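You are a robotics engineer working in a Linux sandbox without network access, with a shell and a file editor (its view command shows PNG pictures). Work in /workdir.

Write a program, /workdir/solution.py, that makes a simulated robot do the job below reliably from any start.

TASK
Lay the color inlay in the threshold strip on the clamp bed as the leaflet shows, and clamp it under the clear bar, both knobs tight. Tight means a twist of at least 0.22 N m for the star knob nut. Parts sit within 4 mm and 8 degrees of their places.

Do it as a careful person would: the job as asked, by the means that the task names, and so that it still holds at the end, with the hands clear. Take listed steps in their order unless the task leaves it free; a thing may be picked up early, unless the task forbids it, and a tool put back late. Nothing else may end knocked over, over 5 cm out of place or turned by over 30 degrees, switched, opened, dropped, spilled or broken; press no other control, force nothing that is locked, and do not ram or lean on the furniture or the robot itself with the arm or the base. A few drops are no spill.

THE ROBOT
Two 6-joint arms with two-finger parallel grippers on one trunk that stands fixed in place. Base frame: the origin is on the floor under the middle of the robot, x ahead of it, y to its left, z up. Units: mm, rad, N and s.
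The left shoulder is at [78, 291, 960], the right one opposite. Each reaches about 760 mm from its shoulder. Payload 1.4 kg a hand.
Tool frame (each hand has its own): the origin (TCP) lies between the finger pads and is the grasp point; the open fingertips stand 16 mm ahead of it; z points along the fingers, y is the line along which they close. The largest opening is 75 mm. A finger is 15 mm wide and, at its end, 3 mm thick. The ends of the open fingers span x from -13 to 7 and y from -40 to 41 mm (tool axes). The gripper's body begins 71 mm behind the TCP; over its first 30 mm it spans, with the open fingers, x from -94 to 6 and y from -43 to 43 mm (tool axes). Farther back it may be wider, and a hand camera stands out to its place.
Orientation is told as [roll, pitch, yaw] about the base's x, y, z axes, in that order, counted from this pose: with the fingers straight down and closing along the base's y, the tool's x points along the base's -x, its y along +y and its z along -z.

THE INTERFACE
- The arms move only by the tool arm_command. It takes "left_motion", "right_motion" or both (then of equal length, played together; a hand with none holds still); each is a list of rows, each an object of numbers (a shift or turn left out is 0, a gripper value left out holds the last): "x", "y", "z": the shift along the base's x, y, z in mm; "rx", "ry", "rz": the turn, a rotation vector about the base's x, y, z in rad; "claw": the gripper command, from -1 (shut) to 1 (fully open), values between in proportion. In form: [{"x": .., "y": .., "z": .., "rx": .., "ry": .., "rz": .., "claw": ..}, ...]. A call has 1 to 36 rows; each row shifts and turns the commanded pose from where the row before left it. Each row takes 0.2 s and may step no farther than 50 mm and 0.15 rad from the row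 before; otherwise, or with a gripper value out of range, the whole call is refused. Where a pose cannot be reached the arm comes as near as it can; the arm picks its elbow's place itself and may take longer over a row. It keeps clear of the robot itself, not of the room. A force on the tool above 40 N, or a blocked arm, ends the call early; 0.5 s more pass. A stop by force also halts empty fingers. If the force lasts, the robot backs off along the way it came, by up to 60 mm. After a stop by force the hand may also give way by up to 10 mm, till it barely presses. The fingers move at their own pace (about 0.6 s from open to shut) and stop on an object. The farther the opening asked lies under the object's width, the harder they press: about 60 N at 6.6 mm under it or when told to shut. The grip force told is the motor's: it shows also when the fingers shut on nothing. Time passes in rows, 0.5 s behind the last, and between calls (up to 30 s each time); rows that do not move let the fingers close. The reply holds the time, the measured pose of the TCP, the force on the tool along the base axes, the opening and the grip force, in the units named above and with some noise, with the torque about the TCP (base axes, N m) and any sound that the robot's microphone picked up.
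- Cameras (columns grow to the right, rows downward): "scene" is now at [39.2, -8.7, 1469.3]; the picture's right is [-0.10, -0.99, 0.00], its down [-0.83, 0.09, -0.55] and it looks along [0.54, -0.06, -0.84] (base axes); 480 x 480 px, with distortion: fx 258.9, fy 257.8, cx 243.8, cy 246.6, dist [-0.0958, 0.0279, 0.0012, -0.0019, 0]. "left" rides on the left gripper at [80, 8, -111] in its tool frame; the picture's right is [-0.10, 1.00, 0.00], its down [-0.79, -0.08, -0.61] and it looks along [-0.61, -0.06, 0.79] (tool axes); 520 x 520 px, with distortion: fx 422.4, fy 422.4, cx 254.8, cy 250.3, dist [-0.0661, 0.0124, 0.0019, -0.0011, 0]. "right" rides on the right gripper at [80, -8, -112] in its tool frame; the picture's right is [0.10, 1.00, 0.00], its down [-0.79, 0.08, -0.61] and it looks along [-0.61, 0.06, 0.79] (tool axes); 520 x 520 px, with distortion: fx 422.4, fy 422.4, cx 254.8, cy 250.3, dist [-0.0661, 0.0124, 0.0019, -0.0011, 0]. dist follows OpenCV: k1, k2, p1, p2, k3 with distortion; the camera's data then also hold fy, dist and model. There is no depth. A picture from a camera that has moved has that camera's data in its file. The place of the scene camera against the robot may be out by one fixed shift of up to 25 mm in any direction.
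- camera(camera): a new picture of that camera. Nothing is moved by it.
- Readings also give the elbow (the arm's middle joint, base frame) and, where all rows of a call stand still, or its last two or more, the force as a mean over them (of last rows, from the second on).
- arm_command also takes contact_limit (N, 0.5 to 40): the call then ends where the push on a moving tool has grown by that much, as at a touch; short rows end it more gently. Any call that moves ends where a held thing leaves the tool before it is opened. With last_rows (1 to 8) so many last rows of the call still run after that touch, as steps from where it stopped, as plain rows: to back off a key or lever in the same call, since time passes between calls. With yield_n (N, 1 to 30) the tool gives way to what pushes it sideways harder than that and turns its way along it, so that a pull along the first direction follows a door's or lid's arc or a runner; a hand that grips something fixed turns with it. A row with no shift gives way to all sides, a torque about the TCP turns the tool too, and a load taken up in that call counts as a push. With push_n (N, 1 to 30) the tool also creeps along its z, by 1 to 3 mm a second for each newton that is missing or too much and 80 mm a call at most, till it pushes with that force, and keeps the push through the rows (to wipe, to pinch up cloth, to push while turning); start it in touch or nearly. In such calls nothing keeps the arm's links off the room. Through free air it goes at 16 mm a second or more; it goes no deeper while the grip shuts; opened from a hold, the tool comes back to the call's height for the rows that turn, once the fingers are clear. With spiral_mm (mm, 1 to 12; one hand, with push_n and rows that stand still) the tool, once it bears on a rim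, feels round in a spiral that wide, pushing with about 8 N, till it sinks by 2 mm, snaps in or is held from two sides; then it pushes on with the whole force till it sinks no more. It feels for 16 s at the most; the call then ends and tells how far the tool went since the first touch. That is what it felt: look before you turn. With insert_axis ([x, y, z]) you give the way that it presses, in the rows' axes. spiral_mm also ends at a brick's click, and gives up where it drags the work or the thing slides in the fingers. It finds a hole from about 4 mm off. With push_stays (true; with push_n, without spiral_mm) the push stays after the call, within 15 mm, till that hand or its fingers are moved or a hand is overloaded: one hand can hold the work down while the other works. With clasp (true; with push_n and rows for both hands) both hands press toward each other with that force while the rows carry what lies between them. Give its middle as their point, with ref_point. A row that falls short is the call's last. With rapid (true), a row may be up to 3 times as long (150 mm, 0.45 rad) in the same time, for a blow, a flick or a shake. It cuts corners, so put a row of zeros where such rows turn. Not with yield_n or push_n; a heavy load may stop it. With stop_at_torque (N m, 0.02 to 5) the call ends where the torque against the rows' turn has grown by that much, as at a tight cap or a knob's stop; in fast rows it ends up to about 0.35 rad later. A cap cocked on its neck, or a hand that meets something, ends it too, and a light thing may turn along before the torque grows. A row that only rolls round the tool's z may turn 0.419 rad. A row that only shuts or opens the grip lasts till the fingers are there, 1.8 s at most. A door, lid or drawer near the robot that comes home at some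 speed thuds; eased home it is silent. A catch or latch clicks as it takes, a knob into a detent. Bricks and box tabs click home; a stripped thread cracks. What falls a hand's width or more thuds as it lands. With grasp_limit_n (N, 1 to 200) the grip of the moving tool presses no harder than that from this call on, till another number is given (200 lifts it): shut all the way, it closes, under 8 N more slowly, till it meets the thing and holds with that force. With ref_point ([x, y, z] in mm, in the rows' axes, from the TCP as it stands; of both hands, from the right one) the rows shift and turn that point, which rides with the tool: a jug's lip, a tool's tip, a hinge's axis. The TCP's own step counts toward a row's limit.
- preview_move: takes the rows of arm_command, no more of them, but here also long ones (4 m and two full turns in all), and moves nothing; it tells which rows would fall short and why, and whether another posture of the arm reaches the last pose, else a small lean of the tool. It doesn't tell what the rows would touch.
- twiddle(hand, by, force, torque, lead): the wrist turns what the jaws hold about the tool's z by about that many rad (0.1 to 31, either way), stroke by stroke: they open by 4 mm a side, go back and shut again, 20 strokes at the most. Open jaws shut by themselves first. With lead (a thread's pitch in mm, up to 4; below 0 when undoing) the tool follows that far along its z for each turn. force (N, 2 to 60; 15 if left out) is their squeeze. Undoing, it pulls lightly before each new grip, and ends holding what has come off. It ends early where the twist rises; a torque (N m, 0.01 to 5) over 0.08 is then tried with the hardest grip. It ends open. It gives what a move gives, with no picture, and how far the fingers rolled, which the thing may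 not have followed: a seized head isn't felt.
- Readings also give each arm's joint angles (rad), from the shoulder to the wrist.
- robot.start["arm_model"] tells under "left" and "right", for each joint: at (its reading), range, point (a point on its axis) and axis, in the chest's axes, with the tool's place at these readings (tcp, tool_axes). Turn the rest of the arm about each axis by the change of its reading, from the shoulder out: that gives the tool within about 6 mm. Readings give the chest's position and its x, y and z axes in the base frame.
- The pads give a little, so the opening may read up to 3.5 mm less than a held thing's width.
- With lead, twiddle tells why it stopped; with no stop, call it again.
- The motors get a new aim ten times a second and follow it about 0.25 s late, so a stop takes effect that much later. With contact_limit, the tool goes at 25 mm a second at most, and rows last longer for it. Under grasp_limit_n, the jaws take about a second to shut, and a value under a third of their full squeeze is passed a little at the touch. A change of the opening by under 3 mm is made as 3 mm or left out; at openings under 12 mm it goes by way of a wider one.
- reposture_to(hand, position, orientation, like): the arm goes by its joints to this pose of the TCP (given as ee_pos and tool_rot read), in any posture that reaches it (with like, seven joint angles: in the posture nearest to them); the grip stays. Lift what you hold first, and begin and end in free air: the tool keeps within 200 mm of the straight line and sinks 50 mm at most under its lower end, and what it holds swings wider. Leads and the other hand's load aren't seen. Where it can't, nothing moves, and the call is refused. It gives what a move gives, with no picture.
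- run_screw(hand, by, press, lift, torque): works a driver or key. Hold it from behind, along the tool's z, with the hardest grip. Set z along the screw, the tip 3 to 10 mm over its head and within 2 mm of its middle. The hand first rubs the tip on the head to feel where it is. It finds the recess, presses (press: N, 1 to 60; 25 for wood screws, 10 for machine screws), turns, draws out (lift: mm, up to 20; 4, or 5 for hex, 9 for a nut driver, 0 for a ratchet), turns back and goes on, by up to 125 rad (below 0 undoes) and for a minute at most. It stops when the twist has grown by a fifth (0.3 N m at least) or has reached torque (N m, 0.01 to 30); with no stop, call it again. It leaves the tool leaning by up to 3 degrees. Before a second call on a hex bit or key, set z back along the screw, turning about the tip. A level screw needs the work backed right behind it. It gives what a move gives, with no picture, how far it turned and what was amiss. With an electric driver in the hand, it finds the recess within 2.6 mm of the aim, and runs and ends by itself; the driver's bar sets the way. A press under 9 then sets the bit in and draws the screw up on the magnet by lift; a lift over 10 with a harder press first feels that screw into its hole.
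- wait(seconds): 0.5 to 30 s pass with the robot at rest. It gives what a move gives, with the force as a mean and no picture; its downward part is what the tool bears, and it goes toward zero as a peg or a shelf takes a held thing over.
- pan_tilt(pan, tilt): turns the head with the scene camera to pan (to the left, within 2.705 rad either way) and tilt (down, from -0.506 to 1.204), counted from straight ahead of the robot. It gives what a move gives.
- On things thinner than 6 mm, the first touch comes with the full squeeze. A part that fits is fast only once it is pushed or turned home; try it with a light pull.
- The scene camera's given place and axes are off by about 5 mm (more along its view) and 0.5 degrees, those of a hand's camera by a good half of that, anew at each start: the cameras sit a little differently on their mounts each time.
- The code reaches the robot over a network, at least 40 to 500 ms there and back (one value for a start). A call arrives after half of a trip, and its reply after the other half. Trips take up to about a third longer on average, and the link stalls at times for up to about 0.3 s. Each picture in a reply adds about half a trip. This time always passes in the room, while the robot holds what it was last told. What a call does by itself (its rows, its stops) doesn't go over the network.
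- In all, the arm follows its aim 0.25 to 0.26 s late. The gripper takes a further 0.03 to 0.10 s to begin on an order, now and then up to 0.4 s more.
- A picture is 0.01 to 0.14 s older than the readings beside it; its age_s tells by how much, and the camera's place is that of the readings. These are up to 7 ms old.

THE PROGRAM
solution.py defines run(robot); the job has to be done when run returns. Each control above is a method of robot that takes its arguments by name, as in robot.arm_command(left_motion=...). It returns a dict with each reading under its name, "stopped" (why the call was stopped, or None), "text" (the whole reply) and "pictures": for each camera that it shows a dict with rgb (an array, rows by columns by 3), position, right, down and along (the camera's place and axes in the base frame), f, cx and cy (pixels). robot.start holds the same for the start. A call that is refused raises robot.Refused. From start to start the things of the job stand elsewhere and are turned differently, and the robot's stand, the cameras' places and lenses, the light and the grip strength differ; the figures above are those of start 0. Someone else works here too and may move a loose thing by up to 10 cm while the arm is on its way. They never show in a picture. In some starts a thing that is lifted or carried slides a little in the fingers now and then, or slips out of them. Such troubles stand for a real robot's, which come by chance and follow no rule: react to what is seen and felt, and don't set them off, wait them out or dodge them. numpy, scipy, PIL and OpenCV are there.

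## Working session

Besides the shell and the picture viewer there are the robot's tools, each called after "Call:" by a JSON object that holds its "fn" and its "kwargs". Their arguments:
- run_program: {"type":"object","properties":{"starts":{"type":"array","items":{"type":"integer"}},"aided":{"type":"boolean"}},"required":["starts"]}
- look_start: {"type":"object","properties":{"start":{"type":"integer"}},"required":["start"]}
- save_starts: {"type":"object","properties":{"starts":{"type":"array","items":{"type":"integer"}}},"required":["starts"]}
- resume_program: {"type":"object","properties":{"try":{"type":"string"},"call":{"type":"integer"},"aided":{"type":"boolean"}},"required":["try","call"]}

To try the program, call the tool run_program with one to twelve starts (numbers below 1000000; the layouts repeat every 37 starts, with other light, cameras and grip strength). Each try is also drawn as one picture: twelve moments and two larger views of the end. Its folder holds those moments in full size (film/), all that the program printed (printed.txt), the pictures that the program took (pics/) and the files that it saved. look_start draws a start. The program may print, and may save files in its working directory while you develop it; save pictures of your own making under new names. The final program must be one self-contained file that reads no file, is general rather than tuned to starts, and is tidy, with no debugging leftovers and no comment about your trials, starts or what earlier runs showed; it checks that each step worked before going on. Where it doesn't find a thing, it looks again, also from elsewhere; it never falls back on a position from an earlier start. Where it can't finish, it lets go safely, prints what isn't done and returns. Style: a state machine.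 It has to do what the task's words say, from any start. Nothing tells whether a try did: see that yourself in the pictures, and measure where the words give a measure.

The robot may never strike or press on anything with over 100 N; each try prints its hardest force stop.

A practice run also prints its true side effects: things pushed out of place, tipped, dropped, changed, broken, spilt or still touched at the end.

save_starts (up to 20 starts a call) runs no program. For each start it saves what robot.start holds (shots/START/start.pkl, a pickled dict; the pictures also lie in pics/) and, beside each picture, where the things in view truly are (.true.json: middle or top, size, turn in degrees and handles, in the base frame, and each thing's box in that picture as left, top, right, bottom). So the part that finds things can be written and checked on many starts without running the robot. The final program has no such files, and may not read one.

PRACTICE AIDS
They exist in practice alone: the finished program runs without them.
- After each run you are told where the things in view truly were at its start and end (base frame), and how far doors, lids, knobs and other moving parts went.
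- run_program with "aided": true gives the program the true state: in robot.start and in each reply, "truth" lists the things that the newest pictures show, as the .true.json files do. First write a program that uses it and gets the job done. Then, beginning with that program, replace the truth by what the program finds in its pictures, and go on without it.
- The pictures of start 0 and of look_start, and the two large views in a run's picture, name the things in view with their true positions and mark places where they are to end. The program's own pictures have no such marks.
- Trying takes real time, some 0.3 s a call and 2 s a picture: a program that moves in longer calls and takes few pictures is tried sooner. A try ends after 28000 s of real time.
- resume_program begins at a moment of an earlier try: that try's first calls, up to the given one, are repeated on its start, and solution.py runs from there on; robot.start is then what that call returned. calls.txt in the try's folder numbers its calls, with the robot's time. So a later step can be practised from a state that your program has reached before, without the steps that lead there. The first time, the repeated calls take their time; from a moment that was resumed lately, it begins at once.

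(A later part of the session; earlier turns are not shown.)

```bash
cd /workdir && cat src/60_bench.py
```

```text
# ----------------------------------------------------------------- the bench

PARKED = np.array([-0.85, 0.08, 1.65, 1.35, math.pi / 2, -0.5])
FIRST_LOOKS = [((0, -20, 10), 430, 0, 0.3), ((0, -100, 10), 260, -1.2, 0.2), ((0, -100, 10), 250, 1.6, 0.5),
               ((-130, -40, 0), 380, 0, 0), ((130, -70, 0), 380, 0, 0.3), ((-110, -330, 0), 380, 0, 0),
               ((60, -330, 0), 380, 0, 0.1)]
SIGHT_LINE = unit([0.0, -0.28, 1.0])
TABLE_TOP = Solid(box(3000, 3000, -100, TABLE), 1e3)
LEAFLET = Solid([(x, y, z) for x, z in ((229, -60), (290, 280), (500, 280), (500, -60)) for y in (-330, 330)], 1e3)
TUB = Solid(np.add(box(240, 200, TABLE, 70), (175, 558, 0)), 1e3)
BED_SIDES = Solid(box(96, 344, -50, 50), 1e3)
STUD_ROOM = [Solid(np.add(box(12, 12, 0, STUD_TOP), (0, y, 0)), 1e3) for y in (STUD_PLACE, -STUD_PLACE)]
FIXED = [(solid, np.eye(4)) for solid in (TABLE_TOP, LEAFLET, TUB, BOARD, BED, *STUD_ROOM)]


def finger_points(opening):
    points = []
    for z in (FINGER_LENGTH, 12, 6, 0, -7, -15, -25, -36, -47, -54, -70):
        far = np.interp(z, (-54, -47, -36, 12.4, FINGER_LENGTH), (-93, -70, -52, -7.5, -6.5))
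        thick = np.interp(z, (-54, -12, 13, FINGER_LENGTH), (25, 7.6, 3.3, 2.6))
        points += [(x, y, z) for x in np.linspace(far, 6, int((6 - far) / 9) + 2) for y in (0, thick)]
    return np.vstack(both_fingers(points, opening))


def hand_points(arm, opening):
    """Points on the hand's surface, in the tool frame."""
    body = np.stack(grid(np.linspace(-94, 6, 10), np.linspace(-43, 43, 9), [-71]), axis=1)
    back = np.stack(grid([-95, -44, 7], [-43, 0, 43], [-95]), axis=1)
    wrist = np.stack(grid([-74, -44, -14], [-30, 0, 30], [-120, -145, -170, -200]), axis=1)
    camera = apply(arm.mount, np.stack(grid([-15, 0, 15], [-15, 0, 15], [2, -25]), axis=1))
    return np.vstack([finger_points(opening), body, back, wrist, camera, between((0, 0, -119), (60, 0, -119), (0, 0.5, 1))])


def clearance(poses, points, obstacles):
    """For each pose of a cloud of points, its least distance from the obstacles."""
    placed = [(apply(T, solid.corners), solid.planes @ inverse(T), solid.fillet) for solid, T in obstacles]

    def least_gaps(some):
        cloud, least = apply(some, points), np.full(len(some), 60.0)
        low, high = cloud.min(axis=(0, 1)) - 60, cloud.max(axis=(0, 1)) + 60
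        for corners, planes, fillet in placed:
            if np.all(corners.max(axis=0) > low) and np.all(corners.min(axis=0) < high):
                gaps = (planes[:, :3] @ cloud.reshape(-1, 3).T + planes[:, 3:]).max(axis=0) - fillet
                least = np.minimum(least, gaps.reshape(len(some), -1).min(axis=1))
        return least

    return in_batches(least_gaps, poses, 2 + 30000 // len(points))


def redness(colour):
    return np.log((colour[..., 0] + 4) / (colour[..., 1] + 4))


def warmth(colour):
    return np.log((colour[..., 0] + 4) / (colour[..., 2] + 4))


class Bench:
    """The board with its bed and loose things, as far as they are known, and the arms over it."""

    def __init__(self, robot):
        self.robot = robot
        self.arms = [Arm(robot, "left"), Arm(robot, "right")]
        self.things = [Thing(kind) for kind in (STRIP, *PIECES, *PIECES, BAR, KNOB, KNOB)]
        self.bed_redness, self.light = {}, {}

    def all_of(self, kind):
        return [thing for thing in self.things if thing.kind is kind]

    def inlaid(self):
        return [thing for thing in self.things if thing.laid and thing.kind in PIECES]

    def bodies(self, without=()):
        return [(solid, thing.T) for thing in self.things for solid in thing.kind.solids
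                if thing.T is not None and thing not in without]

    def obstacles(self, without=()):
        return FIXED + self.bodies(without)

    def fixture_outline(self, camera):
        least_red = self.bed_redness[camera]

        def bed(inside, outside):
            red = redness(inside)
            return logistic(15 * (red - least_red)) * logistic(20 * (red - redness(outside) - 0.12))

        def board(inside, outside):
            return logistic(25 * (warmth(inside) - warmth(outside) - 0.12)) * logistic(15 * (least_red - redness(inside)))

        def outline(view, eye, reach):
            parts = [(BED, bed, 1.5), (BOARD, board, 3.0)]
            if reach < 5 and np.linalg.norm(eye) < 450:
                parts += [(solid, None, 1.5) for solid in PINS + STUDS]
            covers = self.covers()
            for solid, likeness, margin in parts:
                points, tangents, out, _ = edge_points(solid, eye)
                keep = view.is_free(view.project(points))
                others = [cover for cover in covers if cover[0] is not solid and (likeness or cover[0] is not BED)]
                keep[keep] = unhidden(points[keep], eye, others, margin, margin + 2)
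                yield points[keep], tangents[keep], out[keep], likeness

        return outline

    def search_bed(self, view, camera, T, doubt):
        """Finds the bed from afar as the red patch of the right shape."""
        red = redness(cv2.blur(view.image, (3, 3))) * (view.image[..., 0] > 60)
        found = []
        for least_red in (0.22, 0.28, 0.34, 0.40, 0.46, 0.52):
            for blob in blobs(view, red > least_red, 600)[:3]:
                start = T
                if camera == "scene":
                    start = pose(view.on_level([blob.middle], BOARD_HEIGHT)[0], T[:3, :3])
                rough, cost = blob.fit(BED.corners * 1.01, start, doubt)
                if cost < 60:
                    self.bed_redness[camera] = float(np.median(red[blob.mask > 0])) - 0.13
                    fit = fit_edges([view], rough, self.fixture_outline(camera), doubt, (6, 4, 2, 2), start)
                    found.append((fit.count, self.bed_redness[camera], fit))
        if not found or max(f[0] for f in found) < 80:
            return None
        _, self.bed_redness[camera], fit = max(found, key=lambda f: f[0])
        return fit

    def find_bed(self):
        """Places the robot against the bench with the head's camera."""
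        for head in (None, (0.0, 0.95), (0.35, 0.9), (-0.35, 0.9), (0.0, 0.7)):
            if head:
                self.robot.pan_tilt(pan=head[0], tilt=head[1])
            view = View(self.robot.camera(camera="scene")["pictures"]["scene"])
            record(view, "scene")  #dbg
            fit = self.search_bed(view, "scene", np.eye(4), spread(40, 40, 15, 0.012, 0.012, 0.15))
            if fit and fit.share > 0.65:
                log("bed", fit.T[:3, 3], np.degrees(heading(fit.T)), fit.share, fit.count, self.bed_redness)  #dbg
                place = pose([*fit.T[:2, 3], (fit.T[2, 3] + BOARD_HEIGHT) / 2], rot_z(heading(fit.T)))
                for arm in self.arms:
                    arm.model = Calibration(arm.side, inverse(place))
                return
        raise Setback("the clamp bed is not in sight")

    def survey(self):
        """Teaches each arm where it truly is, and finds the loose things."""
        for arm in self.arms:
            mount, share = find_mount(arm, self.robot.start["pictures"][arm.name])
            if share > 0.4:
                arm.mount = mount
            start = arm.q
            arm.sweep(lambda shares: between(start, PARKED, shares))
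        self.find_bed()
        views = []
        for arm in self.arms:
            for (x, y, z), away, yaw, slant in FIRST_LOOKS:
                view = self.look_at(arm, (x, y * arm.side, z), away, yaw * arm.side, slant)
                if view is not None:
                    self.notice(view)
                    views.append(view)
        for kind in (STRIP, BAR):
            self.all_of(kind)[0].T = match_slab([view for view in views if view.wood is not None], kind, self.covers())
        self.search(self.things, None, views, rounds=1)

    def look(self, arm):
        """A picture from the hand, its place pinned down by the bed and board where they show."""
        view = View(self.robot.camera(camera=arm.name)["pictures"][arm.name])
        arm.model.last_miss = np.eye(4)
        hide_fingers(view, arm)
        view.T = arm.tool @ arm.mount
        self.carry(arm)
        to_origin = np.eye(6)
        to_origin[:3, 3:] = np.cross(np.eye(3), arm.tool[:3, 3])
        doubt = 2 * to_origin @ arm.model.doubt(arm.q) @ to_origin.T
        if arm.name in self.bed_redness:
            fit = self.follow_bed(view, arm.name, doubt)
        else:
            fit = self.search_bed(view, arm.name, np.eye(4), doubt)
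        view.pinned = fit is not None and fit.count >= 25 and fit.share > 0.55
        before = arm.tool  #dbg
        if view.pinned:
            view.T = inverse(fit.T) @ view.T
            arm.model.learn(arm.q, view.T @ inverse(arm.mount), to_origin.T @ fit.information @ to_origin)
            self.carry(arm)
        self.weigh_light(view, arm.name)
        log("look", len(VIEWS), arm.name, fit and (round(fit.share, 2), fit.count), "at", arm.tool[:3, 3], "moved", show(offset(arm.tool, before)))  #dbg
        record(view, arm.name, arm)  #dbg
        return view

    def covers(self, without=()):
        return [(solid, np.eye(4)) for solid in (BED, *STUDS)] + self.bodies(without)

    def in_sight(self, view, points, without=()):
        seen = view.is_free(view.project(points))
        seen[seen] = unhidden(points[seen], view.T[:3, 3], self.covers(without), 2.0, 0.0)
        return seen

    def weigh_light(self, view, camera):
        """Takes the board's wood as the picture's measure of colour, or else that of the last picture."""
        pixels = view.project(BARE_WOOD[self.in_sight(view, BARE_WOOD)])
        if len(pixels) > 25:
            wood = view.sample(pixels[None])[0]
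            self.light[camera] = (np.median(hues(wood), axis=0), np.percentile(hues(wood) @ TINT, 30),
                                  0.94 * np.percentile(wood[:, 0], 95))
        view.wood, view.untinted, view.glare = self.light.get(camera, (None, 0.0, 255.0))

    def follow_bed(self, view, camera, doubt):
        """Finds the bed and the board near where the arm's model puts them."""
        point = view.on_level([(view.size[0] / 2, 150)], 0)[0]
        J = np.c_[np.eye(3), -np.cross(np.eye(3), point)]
        pixels = math.sqrt(np.trace(J @ doubt @ J.T)) * view.focal[0] / np.linalg.norm(point - view.T[:3, 3])
        fits = []
        for widen in (1, 2.5):
            reaches = narrowing(min(50, widen * max(10, 2 * pixels)))
            fits.append(fit_edges([view], np.eye(4), self.fixture_outline(camera), doubt * widen ** 2, reaches))
            if fits[0].share > 0.85:
                break
        return fits[-1] if fits[-1].share > fits[0].share + 0.04 else fits[0]

    @staticmethod
    def carry(arm):
        if arm.held:
            arm.held.T = arm.tool @ arm.in_hand

    def moving_points(self, arm, opening=None):
        points = hand_points(arm, arm.opening if opening is None else opening)
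        if arm.held:
            points = np.vstack([points, apply(arm.in_hand, arm.held.kind.surface)])
        return points

    @staticmethod
    def hull(arm, margin):
        """An obstacle round the arm, from its hand to its shoulder."""
        points = [*apply(arm.tool, hand_points(arm, arm.opening)), apply(arm.model.base, shoulder(arm.side))]
        return Solid(points, 1e3, fillet=margin), np.eye(4)

    def travel(self, arm, T, opening=None, step=42.0):
        """Goes to T through free air, by the joints, lifting the shoulder as far as things require."""
        start, end = arm.aim, arm.joints(T)
        points, obstacles = self.moving_points(arm), self.obstacles([arm.held]) + [self.hull(self.other(arm), 10)]

        def joints(shares, lift):
            q = between(start, end + arm.lag.sag * bool(arm.held), logistic(9 * (shares - 0.5)) * 1.0225 - 0.01125 if lift else shares)
            q[:, 1] -= lift * np.sin(math.pi * shares) ** 0.7
            return q

        shares, ways = np.linspace(0, 1, 25), []
        for lift in (0, 0.06, 0.12, 0.2, 0.3, 0.45):
            room = clearance(arm.model.tool(joints(shares, lift)), points, obstacles)
            wanted = np.minimum(22, np.minimum(room[0] + 90 * shares, room[-1] + 90 * (1 - shares)) - 4)
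            ways.append((min(0, (room - wanted).min()), -lift))
            if ways[-1][0] == 0:
                break
        lift = -max(ways)[1]
        arm.sweep(lambda shares: joints(np.clip(shares, 0, 1), lift), step, opening)
        self.carry(arm)

    def park(self, arm):
        if abs(arm.q - PARKED).max() > 0.1:
            self.travel(arm, arm.model.tool(PARKED))

    def use(self, arm):
        """Clears the bench of the other arm."""
        self.park(self.other(arm))

    def other(self, arm):
        return self.arms[arm is self.arms[0]]

    def vantage(self, arm, point, away, yaw=None, slant=0.0, busy=None):
        """A pose from which the hand's camera has the point in sight, clear of a busy hand; or None."""
        yaws, leans, ranges = grid(degrees(-180, 170, 10), degrees(-45, 30, 7.5), away * np.array([1, 1.2, 1.45]))
        R = attitude(yaws, leans)
        sight = R @ arm.mount[:3, :3] @ SIGHT_LINE
        eyes = point - ranges[:, None] * sight
        poses = pose(eyes - R @ arm.mount[:3, 3], R)
        q, usable = arm.model.joints(poses)
        cost = 2 * abs(np.arccos(-sight[:, 2]) - slant) + 3 * (ranges / away - 1)
        cost += 0.25 * np.linalg.norm(q - arm.q, axis=1) if yaw is None else abs(wrap(yaws - yaw))
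        points, obstacles = self.moving_points(arm), self.obstacles([arm.held])
        if busy:
            hand = apply(busy.tool, hand_points(busy, busy.opening)[len(finger_points(0)):])
            usable &= ~Solid(hand, 1e3).hides(point, eyes, 15)
            cost += 1.5 * abs(sight @ np.cross(UP, busy.tool[:3, 1]))
            obstacles.append(self.hull(busy, 45))
        for some in np.array_split(np.argsort(cost + 1e3 * ~usable)[:usable.sum()], 1 + usable.sum() // 40):
            if len(some) and len(clear := some[clearance(poses[some], points, obstacles) > 25]):
                return poses[clear[0]]
        return None

    def look_at(self, arm, point, away, yaw=None, slant=0.0):
        T = self.vantage(arm, np.array(point, float), away, yaw, slant)
        if T is None:
            return None
        self.use(arm)
        self.travel(arm, T)
        return self.look(arm)

    def notice(self, view, wanted=None):
        """Brings the small loose parts up to date with a picture; the wanted one is measured anew."""
        if view.wood is None:
            return
        spots = seeds(view)
        loose = [thing for thing in self.things if not thing.kind.long and not thing.laid
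                 and thing not in (arm.held for arm in self.arms)]

        def shows_at(thing, colour, pixel, within):
            return thing.kind.colour == colour and np.linalg.norm(view.on_level([pixel], thing.middle[2]) - thing.middle) < within

        for thing in loose:
            if thing.T is None:
                continue
            sight = view.T[:3, 3] - thing.middle
            plain = sight[2] > 0.6 * np.linalg.norm(sight) and self.shows_whole(view, thing.kind, thing.T, [thing])
            if thing is wanted or plain and not any(shows_at(thing, *spot, 30) for spot in spots):
                spots.append((thing.kind.colour, view.project(thing.middle + 5 * UP)))
                thing.forget()
        for colour, pixel in spots:
            missing = [thing for thing in loose if thing.T is None and thing.kind.colour == colour]
            if missing and not any(shows_at(thing, colour, pixel, 10) for thing in self.things if thing.T is not None):
                self.identify(view, pixel, missing)

    def identify(self, view, pixel, missing):
        """Sees whether one of the missing things shows at the pixel. Only one that has been moved can be on the bed."""
        point, covers = view.on_level([pixel], 6)[0], self.covers()
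        found = []
        for kind in (kind for kind in (*PIECES, KNOB) if kind.colour == missing[0].kind.colour):
            if self.in_sight(view, point[None])[0]:
                found.append((*match(view, kind, pixel), kind))
            by_bed = clearance(pose(view.on_level([pixel], 25)[0]), np.zeros((1, 3)), [(BED, np.eye(4))]) < 20
            if by_bed and any(thing.last_place is not None for thing in missing):
                relief = Relief([(BED, np.eye(4)), *self.bodies([thing for thing in self.things if not thing.laid])])
                found.append((*match_perched(view, kind, pixel, relief, covers), kind))
        worth, share, T, kind = max(found, key=lambda m: m[0], default=(0, 0, None, None))
        alike = [thing for thing in missing if thing.kind is kind]
        if alike and worth > 5 and share > 0.62 and self.shows_whole(view, kind, T, self.things if T[2, 3] > 12 else ()):
            thing = min(alike, key=lambda thing: 150 if thing.last_place is None else np.linalg.norm(thing.last_place - point))
            thing.T = T
            log("  found", kind.name, worth, share, thing.middle, np.degrees(heading(T)), np.degrees(tilt(T)))  #dbg

    def shows_whole(self, view, kind, T, without=()):
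        near = np.linalg.norm(T[:3, 3] - view.T[:3, 3]) < 500
        return near and self.in_sight(view, apply(T, kind.surface), without).mean() > 0.9

    def search(self, things, near=None, views=(), rounds=3):
        """Looks over the bench, outward from near and from ever other sides, till the things are found."""
        views = list(views)
        xs, ys = grid(np.arange(-200, 221, 30), np.arange(-480, 481, 30))
        cells = np.c_[xs, ys, 0 * xs + 3.0]
        left_out = [(TUB, np.eye(4))] + [(BED, np.eye(4))] * (near is None)
        cells = cells[clearance(pose(cells), np.zeros((1, 3)), left_out) > 12]
        surround = np.array([(0, 0, 0), (22, 0, 0), (-22, 0, 0), (0, 22, 0), (0, -22, 0)])
        order = np.hypot(*((cells - (near if near is not None else (-20, 0, 0)))[:, :2] * (1, 0.6)).T)
        for away, slant, turn in ((400, 0.15, 0.0), (300, 0.45, 0.9), (260, 0.2, -0.9))[:rounds]:
            unseen, counted = np.ones(len(cells), bool), len(views) if turn else 0
            while True:
                for view in views[counted:]:
                    free = view.is_free(view.project(cells[:, None] + surround)).all(axis=1)
                    unseen &= ~(free & (np.linalg.norm(cells - view.T[:3, 3], axis=1) < 1.2 * away))
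                if len(views) > counted:
                    for thing in things:
                        if thing.T is None and thing.kind.long:
                            thing.T = match_slab([v for v in views[-8:] if v.wood is not None], thing.kind, self.covers())
                counted = len(views)
                if all(thing.T is not None for thing in things):
                    return
                if not unseen.any():
                    break
                first = np.argmin(order + 1e4 * ~unseen)
                group = unseen & (np.linalg.norm(cells - cells[first], axis=1) < 0.3 * away)
                unseen[first] = False
                point = cells[group].mean(axis=0)
                arm = self.nearest_arm(point)
                view = self.look_at(arm, point, away, turn * arm.side, slant)
                if view is not None:
                    self.notice(view)
                    views.append(view)

    def nearest_arm(self, point):
        return min(self.arms, key=lambda arm: np.linalg.norm(apply(arm.model.base, shoulder(arm.side)) - point))
```

```bash
cd /workdir && cat src/70_plan.py src/90_job.py
```

```text
# ----------------------------------------------------------------- planning grips

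LEANS = degrees(-54, 48, 6)
FINGER_PROFILE = np.array([(x, 0, z) for z in np.arange(FINGER_LENGTH, -20, -1.0)
                           for x in np.arange(6, np.interp(z, (-36, 12.4, 17), (-51, -7.5, -6.5)) - 0.1, -0.5)])
STROKE, HOVER = math.radians(120), 20.0
STAGE = [np.array((x, y, 0.0)) for x in (-122, -145, -98) for y in range(-180, 181, 45)]

Grips = collections.namedtuple("Grips", "T opening cost fit_to_lay swung")
Plan = collections.namedtuple("Plan", "cost arm T opening swung")


def raised(T, height):
    """A hand's pose backed off square to its closing axis."""
    return shifted(T, height * unit(UP - T[..., :3, 1] * T[..., 2:3, 1]))


def finger_end(lean):
    """The middle of what a leaning finger covers with its last 7 mm, at the height of its lowest point."""
    points = FINGER_PROFILE @ attitude(0, lean).T
    bottom = points[:, 2].min()
    covered = points[points[:, 2] < bottom + 7, 0]
    return (covered.min() + covered.max()) / 2, 0, bottom


FINGER_ENDS = np.array([finger_end(lean) for lean in LEANS])


def posture_cost(arm, poses, margin=0.08):
    """Least for postures with the elbow bent, the wrist off its stops and a good view; infinite out of reach."""
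    q, reachable = arm.model.joints(poses, margin)
    near_stop = np.maximum(0.25 - np.minimum(q - JOINT_LOW, JOINT_HIGH - q), 0).sum(axis=-1)
    cost = 3 * np.maximum(1.05 - q[..., 2], 0) + 15 * np.maximum(0.85 - q[..., 2], 0) + 2 * np.maximum(q[..., 2] - 2.4, 0) + 3 * near_stop
    grazing = np.maximum(0.7 + poses[..., 2, :3] @ unit(15 * UP - arm.mount[:3, 3]), 0)
    return np.where(reachable, cost + 4 * grazing + 2 * (1 + poses[..., 2, 2]), np.inf)


def grips(thing):
    """Hand poses that close on the thing where it lies, flush with its sides or askew, so that it swings flush."""
    kind, found = thing.kind, []
    cloud = apply(thing.T, kind.rim[::2])

    def widths(levels):
        local = apply(inverse(levels), cloud)
        return 2 * np.where(abs(local[..., 0]) < 18, abs(local[..., 1]), 0).max(axis=1)

    for jaw in kind.jaws:
        x, y, z = thing.T[:3, :3] @ jaw.axis
        flip, lean, skew, slant, shift, depth = grid((1, -1), range(len(LEANS)), np.radians(jaw.skews),
                                                     np.radians((0, 10, -10, 20, -20)), jaw.shifts, (-1.5, 0.2, 3))
        roll = flip * np.arcsin(np.clip(z, -1, 1)) + slant
        bite = jaw.half_height + depth - 17 * abs(np.sin(slant))
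        keep = (abs(roll) < 0.85) & (bite > 3) & ((skew == 0) & (slant == 0) | (shift == 0) | kind.long)
        flip, lean, skew, slant, shift, depth, roll, bite = (a[keep] for a in (flip, lean, skew, slant, shift, depth, roll, bite))
        level = pose(apply(thing.T, jaw.centre + np.outer(shift, (1, 0, 0))), rot_z(np.arctan2(-flip * x, flip * y) + skew) @ rot_x(roll))
        T = level @ pose(-FINGER_ENDS[lean] - np.outer(depth, UP), attitude(0, LEANS[lean]))
        width = in_batches(widths, level, 500)
        cost = 3 * abs(skew) + 4 * abs(slant) + 0.3 * abs(np.minimum(bite, 9.5) - 6.25) + (not jaw.fit_to_lay)
        cost += abs(shift) / 50 + (shift / 70) ** 4
        fit_to_lay = abs(slant) < 0.2 if kind.long else (skew == 0) & (slant == 0) & jaw.fit_to_lay
        swung = pose(level[:, :3, 3], rot_z(skew)) @ pose(-level[:, :3, 3]) @ thing.T
        found.append((T, np.minimum(width + 12, FULL_OPENING), cost, fit_to_lay, swung))
    return Grips(*(np.concatenate(column) for column in zip(*found)))


def hand_room(arm, poses, openings, obstacles):
    """The least distance of the hand from the obstacles, for each pose and its opening."""
    room, openings = np.zeros(len(poses)), np.broadcast_to(np.ceil(np.divide(openings, 3)) * 3, len(poses))
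    for opening in np.unique(openings):
        room[openings == opening] = clearance(poses[openings == opening], hand_points(arm, opening), obstacles)
    return room


def room_cost(room, least=0.8):
    return np.where(room > least, 0.5 * np.maximum(2.5 - room, 0), np.inf)


def worst_within(cost, steps):
    """For costs round a circle, along the first axis: the greatest on the way clockwise from each."""
    return np.max([np.roll(cost, k, axis=0) for k in range(steps + 1)], axis=0)


def cheapest(cost, count):
    order = np.argsort(cost)[:count]
    return order[np.isfinite(cost[order])]


class Planner:
    """Chooses hands and grips that bring a thing to its goal, by way of the board's front if need be."""

    def __init__(self, bench, thing, goal):
        self.bench, self.thing, self.kind, self.goal = bench, thing, thing.kind, goal
        self.goals = goal @ pose(R=rot_z(np.arange(0, math.tau - 0.1, math.radians(15) if self.kind is KNOB else self.kind.period)))
        self.failed, self.onward = [], None

    def laying(self, arm, in_hand):
        """For each pose of the thing in the hand: the cost of laying it down at the goal, and which goal that is."""
        poses = self.goals[:, None] @ inverse(in_hand)
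        cost = posture_cost(arm, poses)
        if self.kind is KNOB:
            cost = worst_within(cost, round(STROKE / math.radians(15)))
        cost[~arm.model.joints(shifted(poses, 45 * UP), 0.06)[1] | (abs(inverse(in_hand)[:, 0, 3]) > 92)] = np.inf
        width = 2 * abs(apply(in_hand[0], self.kind.rim)[:, 1]).max() if self.kind is KNOB else 2 * self.kind.corners[:, 1].max()
        neighbours = [thing for thing in self.bench.inlaid() if thing is not self.thing and self.kind in PIECES]
        can = np.isfinite(cost)
        if can.any():
            obstacles = self.bench.obstacles([self.thing, *neighbours])
            cost[can] += room_cost(hand_room(arm, poses[can], min(width, 40 if self.kind is KNOB else 99) + 6, obstacles), -0.3)
        if neighbours and can.any():
            bodies = [(thing.kind.solids[0], thing.T) for thing in neighbours]
            cost[can] += 0.8 * np.clip(0.5 - clearance(poses[can], finger_points(PIECE_WIDTH - 4), bodies), 0, 2.5)
            cost[can] += room_cost(hand_room(arm, poses[can], PIECE_WIDTH + 6, bodies))
        return cost.min(axis=0), self.goals[cost.argmin(axis=0)]

    def stage_places(self):
        """Free places at the board's front, and the cost of going on from each at each heading."""
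        yaws = degrees(0, 345, 15)
        poses = pose(np.array(STAGE)[:, None], rot_z(yaws))
        room = clearance(poses, self.kind.surface + 2 * UP, self.bench.bodies([self.thing]) + [(BED, np.eye(4))])
        cost = np.where(room > 14, np.maximum(45 - room, 0) / 15, np.inf)
        cost[off_board(apply(poses, self.kind.corners)).max(axis=-1) > -3] = np.inf
        if self.onward is None:
            upright = Thing(self.kind)
            upright.T = np.eye(4)
            options, self.onward = grips(upright), np.full(cost.shape, 8.0)
            use = options.fit_to_lay & (options.T[:, 2, 2] < -0.8) & (options.cost < 1.2)
            for arm in self.bench.arms:
                laying = self.laying(arm, inverse(options.T[use]) @ options.swung[use])[0] + options.cost[use]
                for k in cheapest(laying, 24):
                    self.onward = np.minimum(self.onward, laying[k] + posture_cost(arm, poses @ options.T[use][k]))
        return cost + self.onward

    def staging(self, arm, in_hand):
        """For each pose of the thing in the hand: the cost of putting it down at the front, and the hand's pose for that."""
        places = self.stage_places()
        attitudes = attitude(*grid(degrees(-180, 165, 15), degrees(-42, 42, 14), degrees(-45, 45, 15)))
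        best_cost, best_pose = np.full(len(in_hand), np.inf), np.zeros_like(in_hand)
        R = attitudes[:, None] @ in_hand[:, :3, :3]
        tip = np.arccos(np.clip(R[..., 2, 2], -1, 1))
        righting = rot_exp(unit(np.cross(R[..., 2], UP)) * np.where(tip < 0.2, tip, 0)[..., None])
        R, hand = righting @ R, righting @ attitudes[:, None]
        tip = np.where(tip < 0.2, 0, tip)
        turn = np.rint(np.degrees(np.arctan2(R[..., 1, 0] - R[..., 0, 1], R[..., 0, 0] + R[..., 1, 1])) / 15).astype(int) % 24
        grip = (R @ (inverse(in_hand)[:, :3, 3] - self.kind.middle)[..., None])[..., 0]
        grip[..., 2] -= lowest(R, self.kind.corners - self.kind.middle)
        fall = np.maximum(1.5 - grip[..., 2] - lowest(hand, finger_points(40)), 0)
        grip[..., 2] += fall
        own = 4 * tip + 6 * logistic(10 * (tip - 0.85)) + 0.3 * fall
        for place in cheapest(places.min(axis=1), 6):
            reach = posture_cost(arm, pose(STAGE[place] + 15 * UP, attitudes))
            cost = own + reach[:, None] + places[place][turn]
            for _ in range(3):
                k, n = cost.argmin(axis=0), np.arange(len(in_hand))
                poses = pose(STAGE[place] + grip[k, n], hand[k, n])
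                total = cost[k, n] - np.where(np.isfinite(cost[k, n]), reach[k], 0) + posture_cost(arm, poses)
                total += room_cost(hand_room(arm, poses, 45, self.bench.obstacles([self.thing])), 0.2)
                better = total < best_cost
                best_cost[better], best_pose[better] = total[better], poses[better]
                cost[k, n] = np.inf
        return best_cost, best_pose

    def swing_cost(self, swung):
        """A long thing that swings in the grip may brush the bed's side or the leaflet's foot, but nothing loose."""
        cost = np.where(clearance(swung, self.kind.surface, self.bench.bodies([self.thing])) > 3, 0, np.inf)
        for solid, most in ((BED_SIDES, 8), (LEAFLET, 30)):
            depth = np.maximum(-clearance(swung, self.kind.rim, [(solid, np.eye(4))]), 0)
            cost += np.where(depth < most, depth / 5, np.inf)
        return np.where(abs(swung - self.thing.T).max(axis=(1, 2)) < 0.01, 0, cost)

    def pick(self, hovering=None):
        """The best grip on the thing where it lies, or None; a hand that hovers over it is preferred."""
        options, plans, candidates = grips(self.thing), [], []
        obstacles, in_hand = self.bench.obstacles([self.thing]), inverse(options.T) @ options.swung
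        for arm in self.bench.arms:
            margin = 0.03 if arm is hovering else 0.08
            cost = options.cost + posture_cost(arm, options.T, margin)
            cost[~arm.model.joints(raised(options.T, 45), margin / 2)[1]] = np.inf
            if hovering:
                cost += np.minimum(np.linalg.norm(offset(options.T, arm.tool)[:, 3:], axis=1), 1) if arm is hovering else 1
            for failed in self.failed:
                cost += 2.0 * (np.linalg.norm(offset(options.T, failed) * (0.03, 0.03, 0.03, 1, 1, 1), axis=1) < 0.4)
            some = cheapest(cost, 700)
            if len(some):
                cost[some] += room_cost(hand_room(arm, options.T[some], options.opening[some], obstacles))
                if self.kind.long:
                    cost[some] += self.swing_cost(options.swung[some])
                some = some[cheapest(cost[some], 700)]
                candidates.append((arm, some, cost))
                direct = some[options.fit_to_lay[some]][:250]
                if len(direct):
                    total = cost[direct] + self.laying(arm, in_hand[direct])[0]
                    plans.append((total.min(), arm, direct[total.argmin()]))
        if min([plan[0] for plan in plans], default=np.inf) > 4:
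            for arm, some, cost in candidates:
                some = some[:: 1 + len(some) // 90]
                if len(some):
                    total = 2.5 + cost[some] + self.staging(arm, in_hand[some])[0]
                    plans.append((total.min(), arm, some[total.argmin()]))
        cost, arm, k = min(plans, key=lambda plan: plan[0], default=(np.inf, None, None))
        return Plan(cost, arm, options.T[k], options.opening[k], options.swung[k]) if np.isfinite(cost) else None


# ----------------------------------------------------------------- the state machine

State = enum.Enum("State", "SURVEY CHOOSE SPREAD INSPECT FIND FETCH TAKE SHIFT LAY CHECK TIGHTEN RECOVER RETIRE DONE")
Step = collections.namedtuple("Step", "kind place")
STEPS = [Step(STRIP, 0), *(Step(piece, place) for piece in PIECES for place in (0, 1)),
         Step(BAR, 0), Step(KNOB, 0), Step(KNOB, 1)]
MOST_SETBACKS, MOST_GRIPS, MOST_TOWS, EASY = 8, 14, 8, 3.2


class Job:
    """Goes through the leaflet's steps; each state does its part and names the state to follow."""

    def __init__(self, robot):
        self.robot = robot
        self.bench = Bench(robot)
        self.worker = Worker(self.bench)
        self.done, self.surveyed, self.crowded, self.inspected, self.tight = {}, False, True, False, False
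        self.step = self.thing = self.planner = self.arm = self.trouble = None
        self.setbacks, self.grips, self.tows = collections.Counter(), collections.Counter(), 0

    def run(self, state=State.SURVEY):
        while state is not State.DONE:
            snapshot(self, state)  #dbg
            log("STATE", state.name, self.step and (self.step.kind.name, self.step.place), CALLS())  #dbg
            try:
                state = getattr(self, state.name.lower())()
            except (Setback, self.robot.Refused) as trouble:
                self.trouble = trouble
                log("SETBACK", trouble)  #dbg
                state = State.DONE if state is State.RETIRE else State.RECOVER
        left = [f"laying a {step.kind.name}" for step in STEPS if step not in self.done]
        left += ["tightening the knobs"] * (not self.tight)
        print(f"Not done: {', '.join(left)} ({self.trouble})." if left else "The inlay is laid and clamped.")

    def survey(self):
        self.bench.survey()
        self.surveyed = True
        return State.CHOOSE

    def choose(self):
        """Takes up the first step that is not done, with the loose thing nearest to its place."""
        self.done = {step: thing for step, thing in self.done.items() if thing.laid}
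        step = next((step for step in STEPS if step not in self.done), None)
        if step is None:
            self.step = None
            return State.TIGHTEN
        if step.kind is BAR and not self.inspected:
            return State.SPREAD if self.crowded else State.INSPECT
        goal = self.worker.place_of(*step)

        def remoteness(thing):
            place = thing.last_place if thing.T is None else thing.middle
            return 400 if place is None else abs(place[1] - 3 * goal[1, 3])

        if step != self.step:
            self.step = step
            self.thing = min((thing for thing in self.bench.all_of(step.kind) if not thing.laid), key=remoteness)
            self.planner = Planner(self.bench, self.thing, goal)
        return State.FIND

    def spread(self):
        """The last piece but one was pushed outward to make room for the last; it is moved back toward its place."""
        self.crowded = False
        self.worker.slide_inward(self.done[Step(PIECES[-1], 0)], 2.0)
        return State.INSPECT

    def inspect(self):
        """Looks the whole inlay over before it is covered; a piece that has left its seat is to be laid again."""
        for place in (0, 1):
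            pieces = [self.done[Step(kind, place)] for kind in PIECES]
            point = np.mean([piece.middle for piece in pieces], axis=0)
            view = self.bench.look_at(self.bench.nearest_arm(point), point, 230, 0.0, 0.4)
            if view is None:
                raise Setback("the inlay cannot be looked over")
            self.worker.fit_inlay(view)
            for piece in [piece for piece in pieces if not self.worker.shows_seated(piece, view)]:
                if not self.worker.piece_is_seated(piece, view):
                    piece.forget()
        self.inspected = all(thing.laid for thing in self.done.values())
        self.step = None
        return State.CHOOSE

    def find(self):
        self.bench.search([self.thing], self.thing.last_place)
        if self.thing.T is None:
            raise Setback(f"a {self.thing.kind.name} cannot be found")
        return State.FETCH if self.thing.kind is BAR and self.thing.middle[0] > 50 else State.TAKE

    def fetch(self):
        """The bar lies behind the bed: one hand takes it there, or both bring it to the front, or it is towed first."""
        plan, clasp = self.planner.pick(), Clasp(self.bench, self.planner)
        grip_cost = plan.cost if plan else np.inf
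        if min(grip_cost, clasp.cost) > EASY and self.tows < MOST_TOWS:
            tow = Tow(self.bench, self.thing, min(grip_cost, clasp.cost) > 16)
            if tow.cost < np.inf:
                self.tows += 1
                tow.draw()
                return State.FIND
        if grip_cost <= clasp.cost + 0.5:
            return State.TAKE
        clasp.carry()
        return State.FIND

    def take(self):
        self.grips[self.step] += 1
        self.arm = self.worker.take(self.planner)
        cost = self.planner.laying(self.arm, self.arm.in_hand[None])[0][0]
        return State.LAY if cost < (6 if self.grips[self.step] < 3 else np.inf) else State.SHIFT

    def shift(self):
        """The grip will not do for laying the thing: it is put down where a better one can be had."""
        if self.grips[self.step] > MOST_GRIPS:
            raise Setback(f"no grip will do for laying the {self.thing.kind.name}")
        self.worker.put_aside(self.arm, self.planner)
        return State.FIND

    def lay(self):
        goal = self.planner.laying(self.arm, self.arm.in_hand[None])[1][0]
        if self.step.kind is STRIP:
            self.worker.lay_slab(self.arm, goal, 8)
        elif self.step.kind is BAR:
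            self.worker.lay_slab(self.arm, goal, STUD_TOP - goal[2, 3])
        elif self.step.kind is KNOB:
            self.worker.start_knob(self.arm, goal)
        else:
            self.worker.lay_piece(self.arm, goal)
        return State.CHECK

    def check(self):
        if self.step.kind is STRIP:
            in_place = self.worker.fit_inlay(self.bench.look(self.arm)).share > 0.7
        elif self.step.kind is BAR:
            in_place = self.worker.bar_is_seated(self.thing)
        elif self.step.kind is KNOB:
            in_place = self.worker.knob_is_on(self.bench.look(self.arm), self.thing)
        else:
            self.thing.seat, self.thing.laid = self.step.kind.seats[self.step.place], True
            self.thing.T, view = self.worker.place_of(*self.step), self.bench.look(self.arm)
            self.worker.fit_inlay(view)
            in_place = self.worker.piece_is_seated(self.thing, view)
        if not in_place:
            if self.step.kind is not BAR:
                self.thing.forget()
            raise Setback(f"the {self.thing.kind.name} does not lie in its place")
        self.thing.laid, self.done[self.step] = True, self.thing
        return State.CHOOSE

    def tighten(self):
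        """Takes the knobs in turn. The first to bear levers the bar up against the other, so it is eased again."""
        left, right = (Screw(self.bench, self.done[Step(KNOB, place)]) for place in (0, 1))
        if left.level > Screw.NEARLY_DOWN:
            left.turn_down(Screw.NEARLY_DOWN, Screw.SNUG)
        for screw, torque, back in ((right, Screw.SNUG, STROKE), (left, Screw.FIRM, 0), (right, Screw.FIRM, 0),
                                    (left, Screw.FIRM, 0)):
            if not screw.turn_down(Screw.LOWEST, torque, back):
                screw.knob.laid = False
                raise Setback("a knob turns without getting tight")
        self.tight = True
        return State.RETIRE

    def recover(self):
        """Empties the hands and has another go at the step, unless it has failed too often."""
        self.setbacks[self.step] += 1
        if self.setbacks[self.step] > MOST_SETBACKS + 2:
            return State.RETIRE
        for arm in self.bench.arms if self.surveyed else ():
            self.worker.back_off(arm)
            if arm.held:
                self.worker.put_aside(arm, self.planner)
        if self.setbacks[self.step] > MOST_SETBACKS:
            return State.RETIRE
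        return State.CHOOSE if self.surveyed else State.SURVEY

    def retire(self):
        for arm in self.bench.arms:
            self.bench.park(arm)
        return State.DONE


def run(robot):
    Job(robot).run()
```

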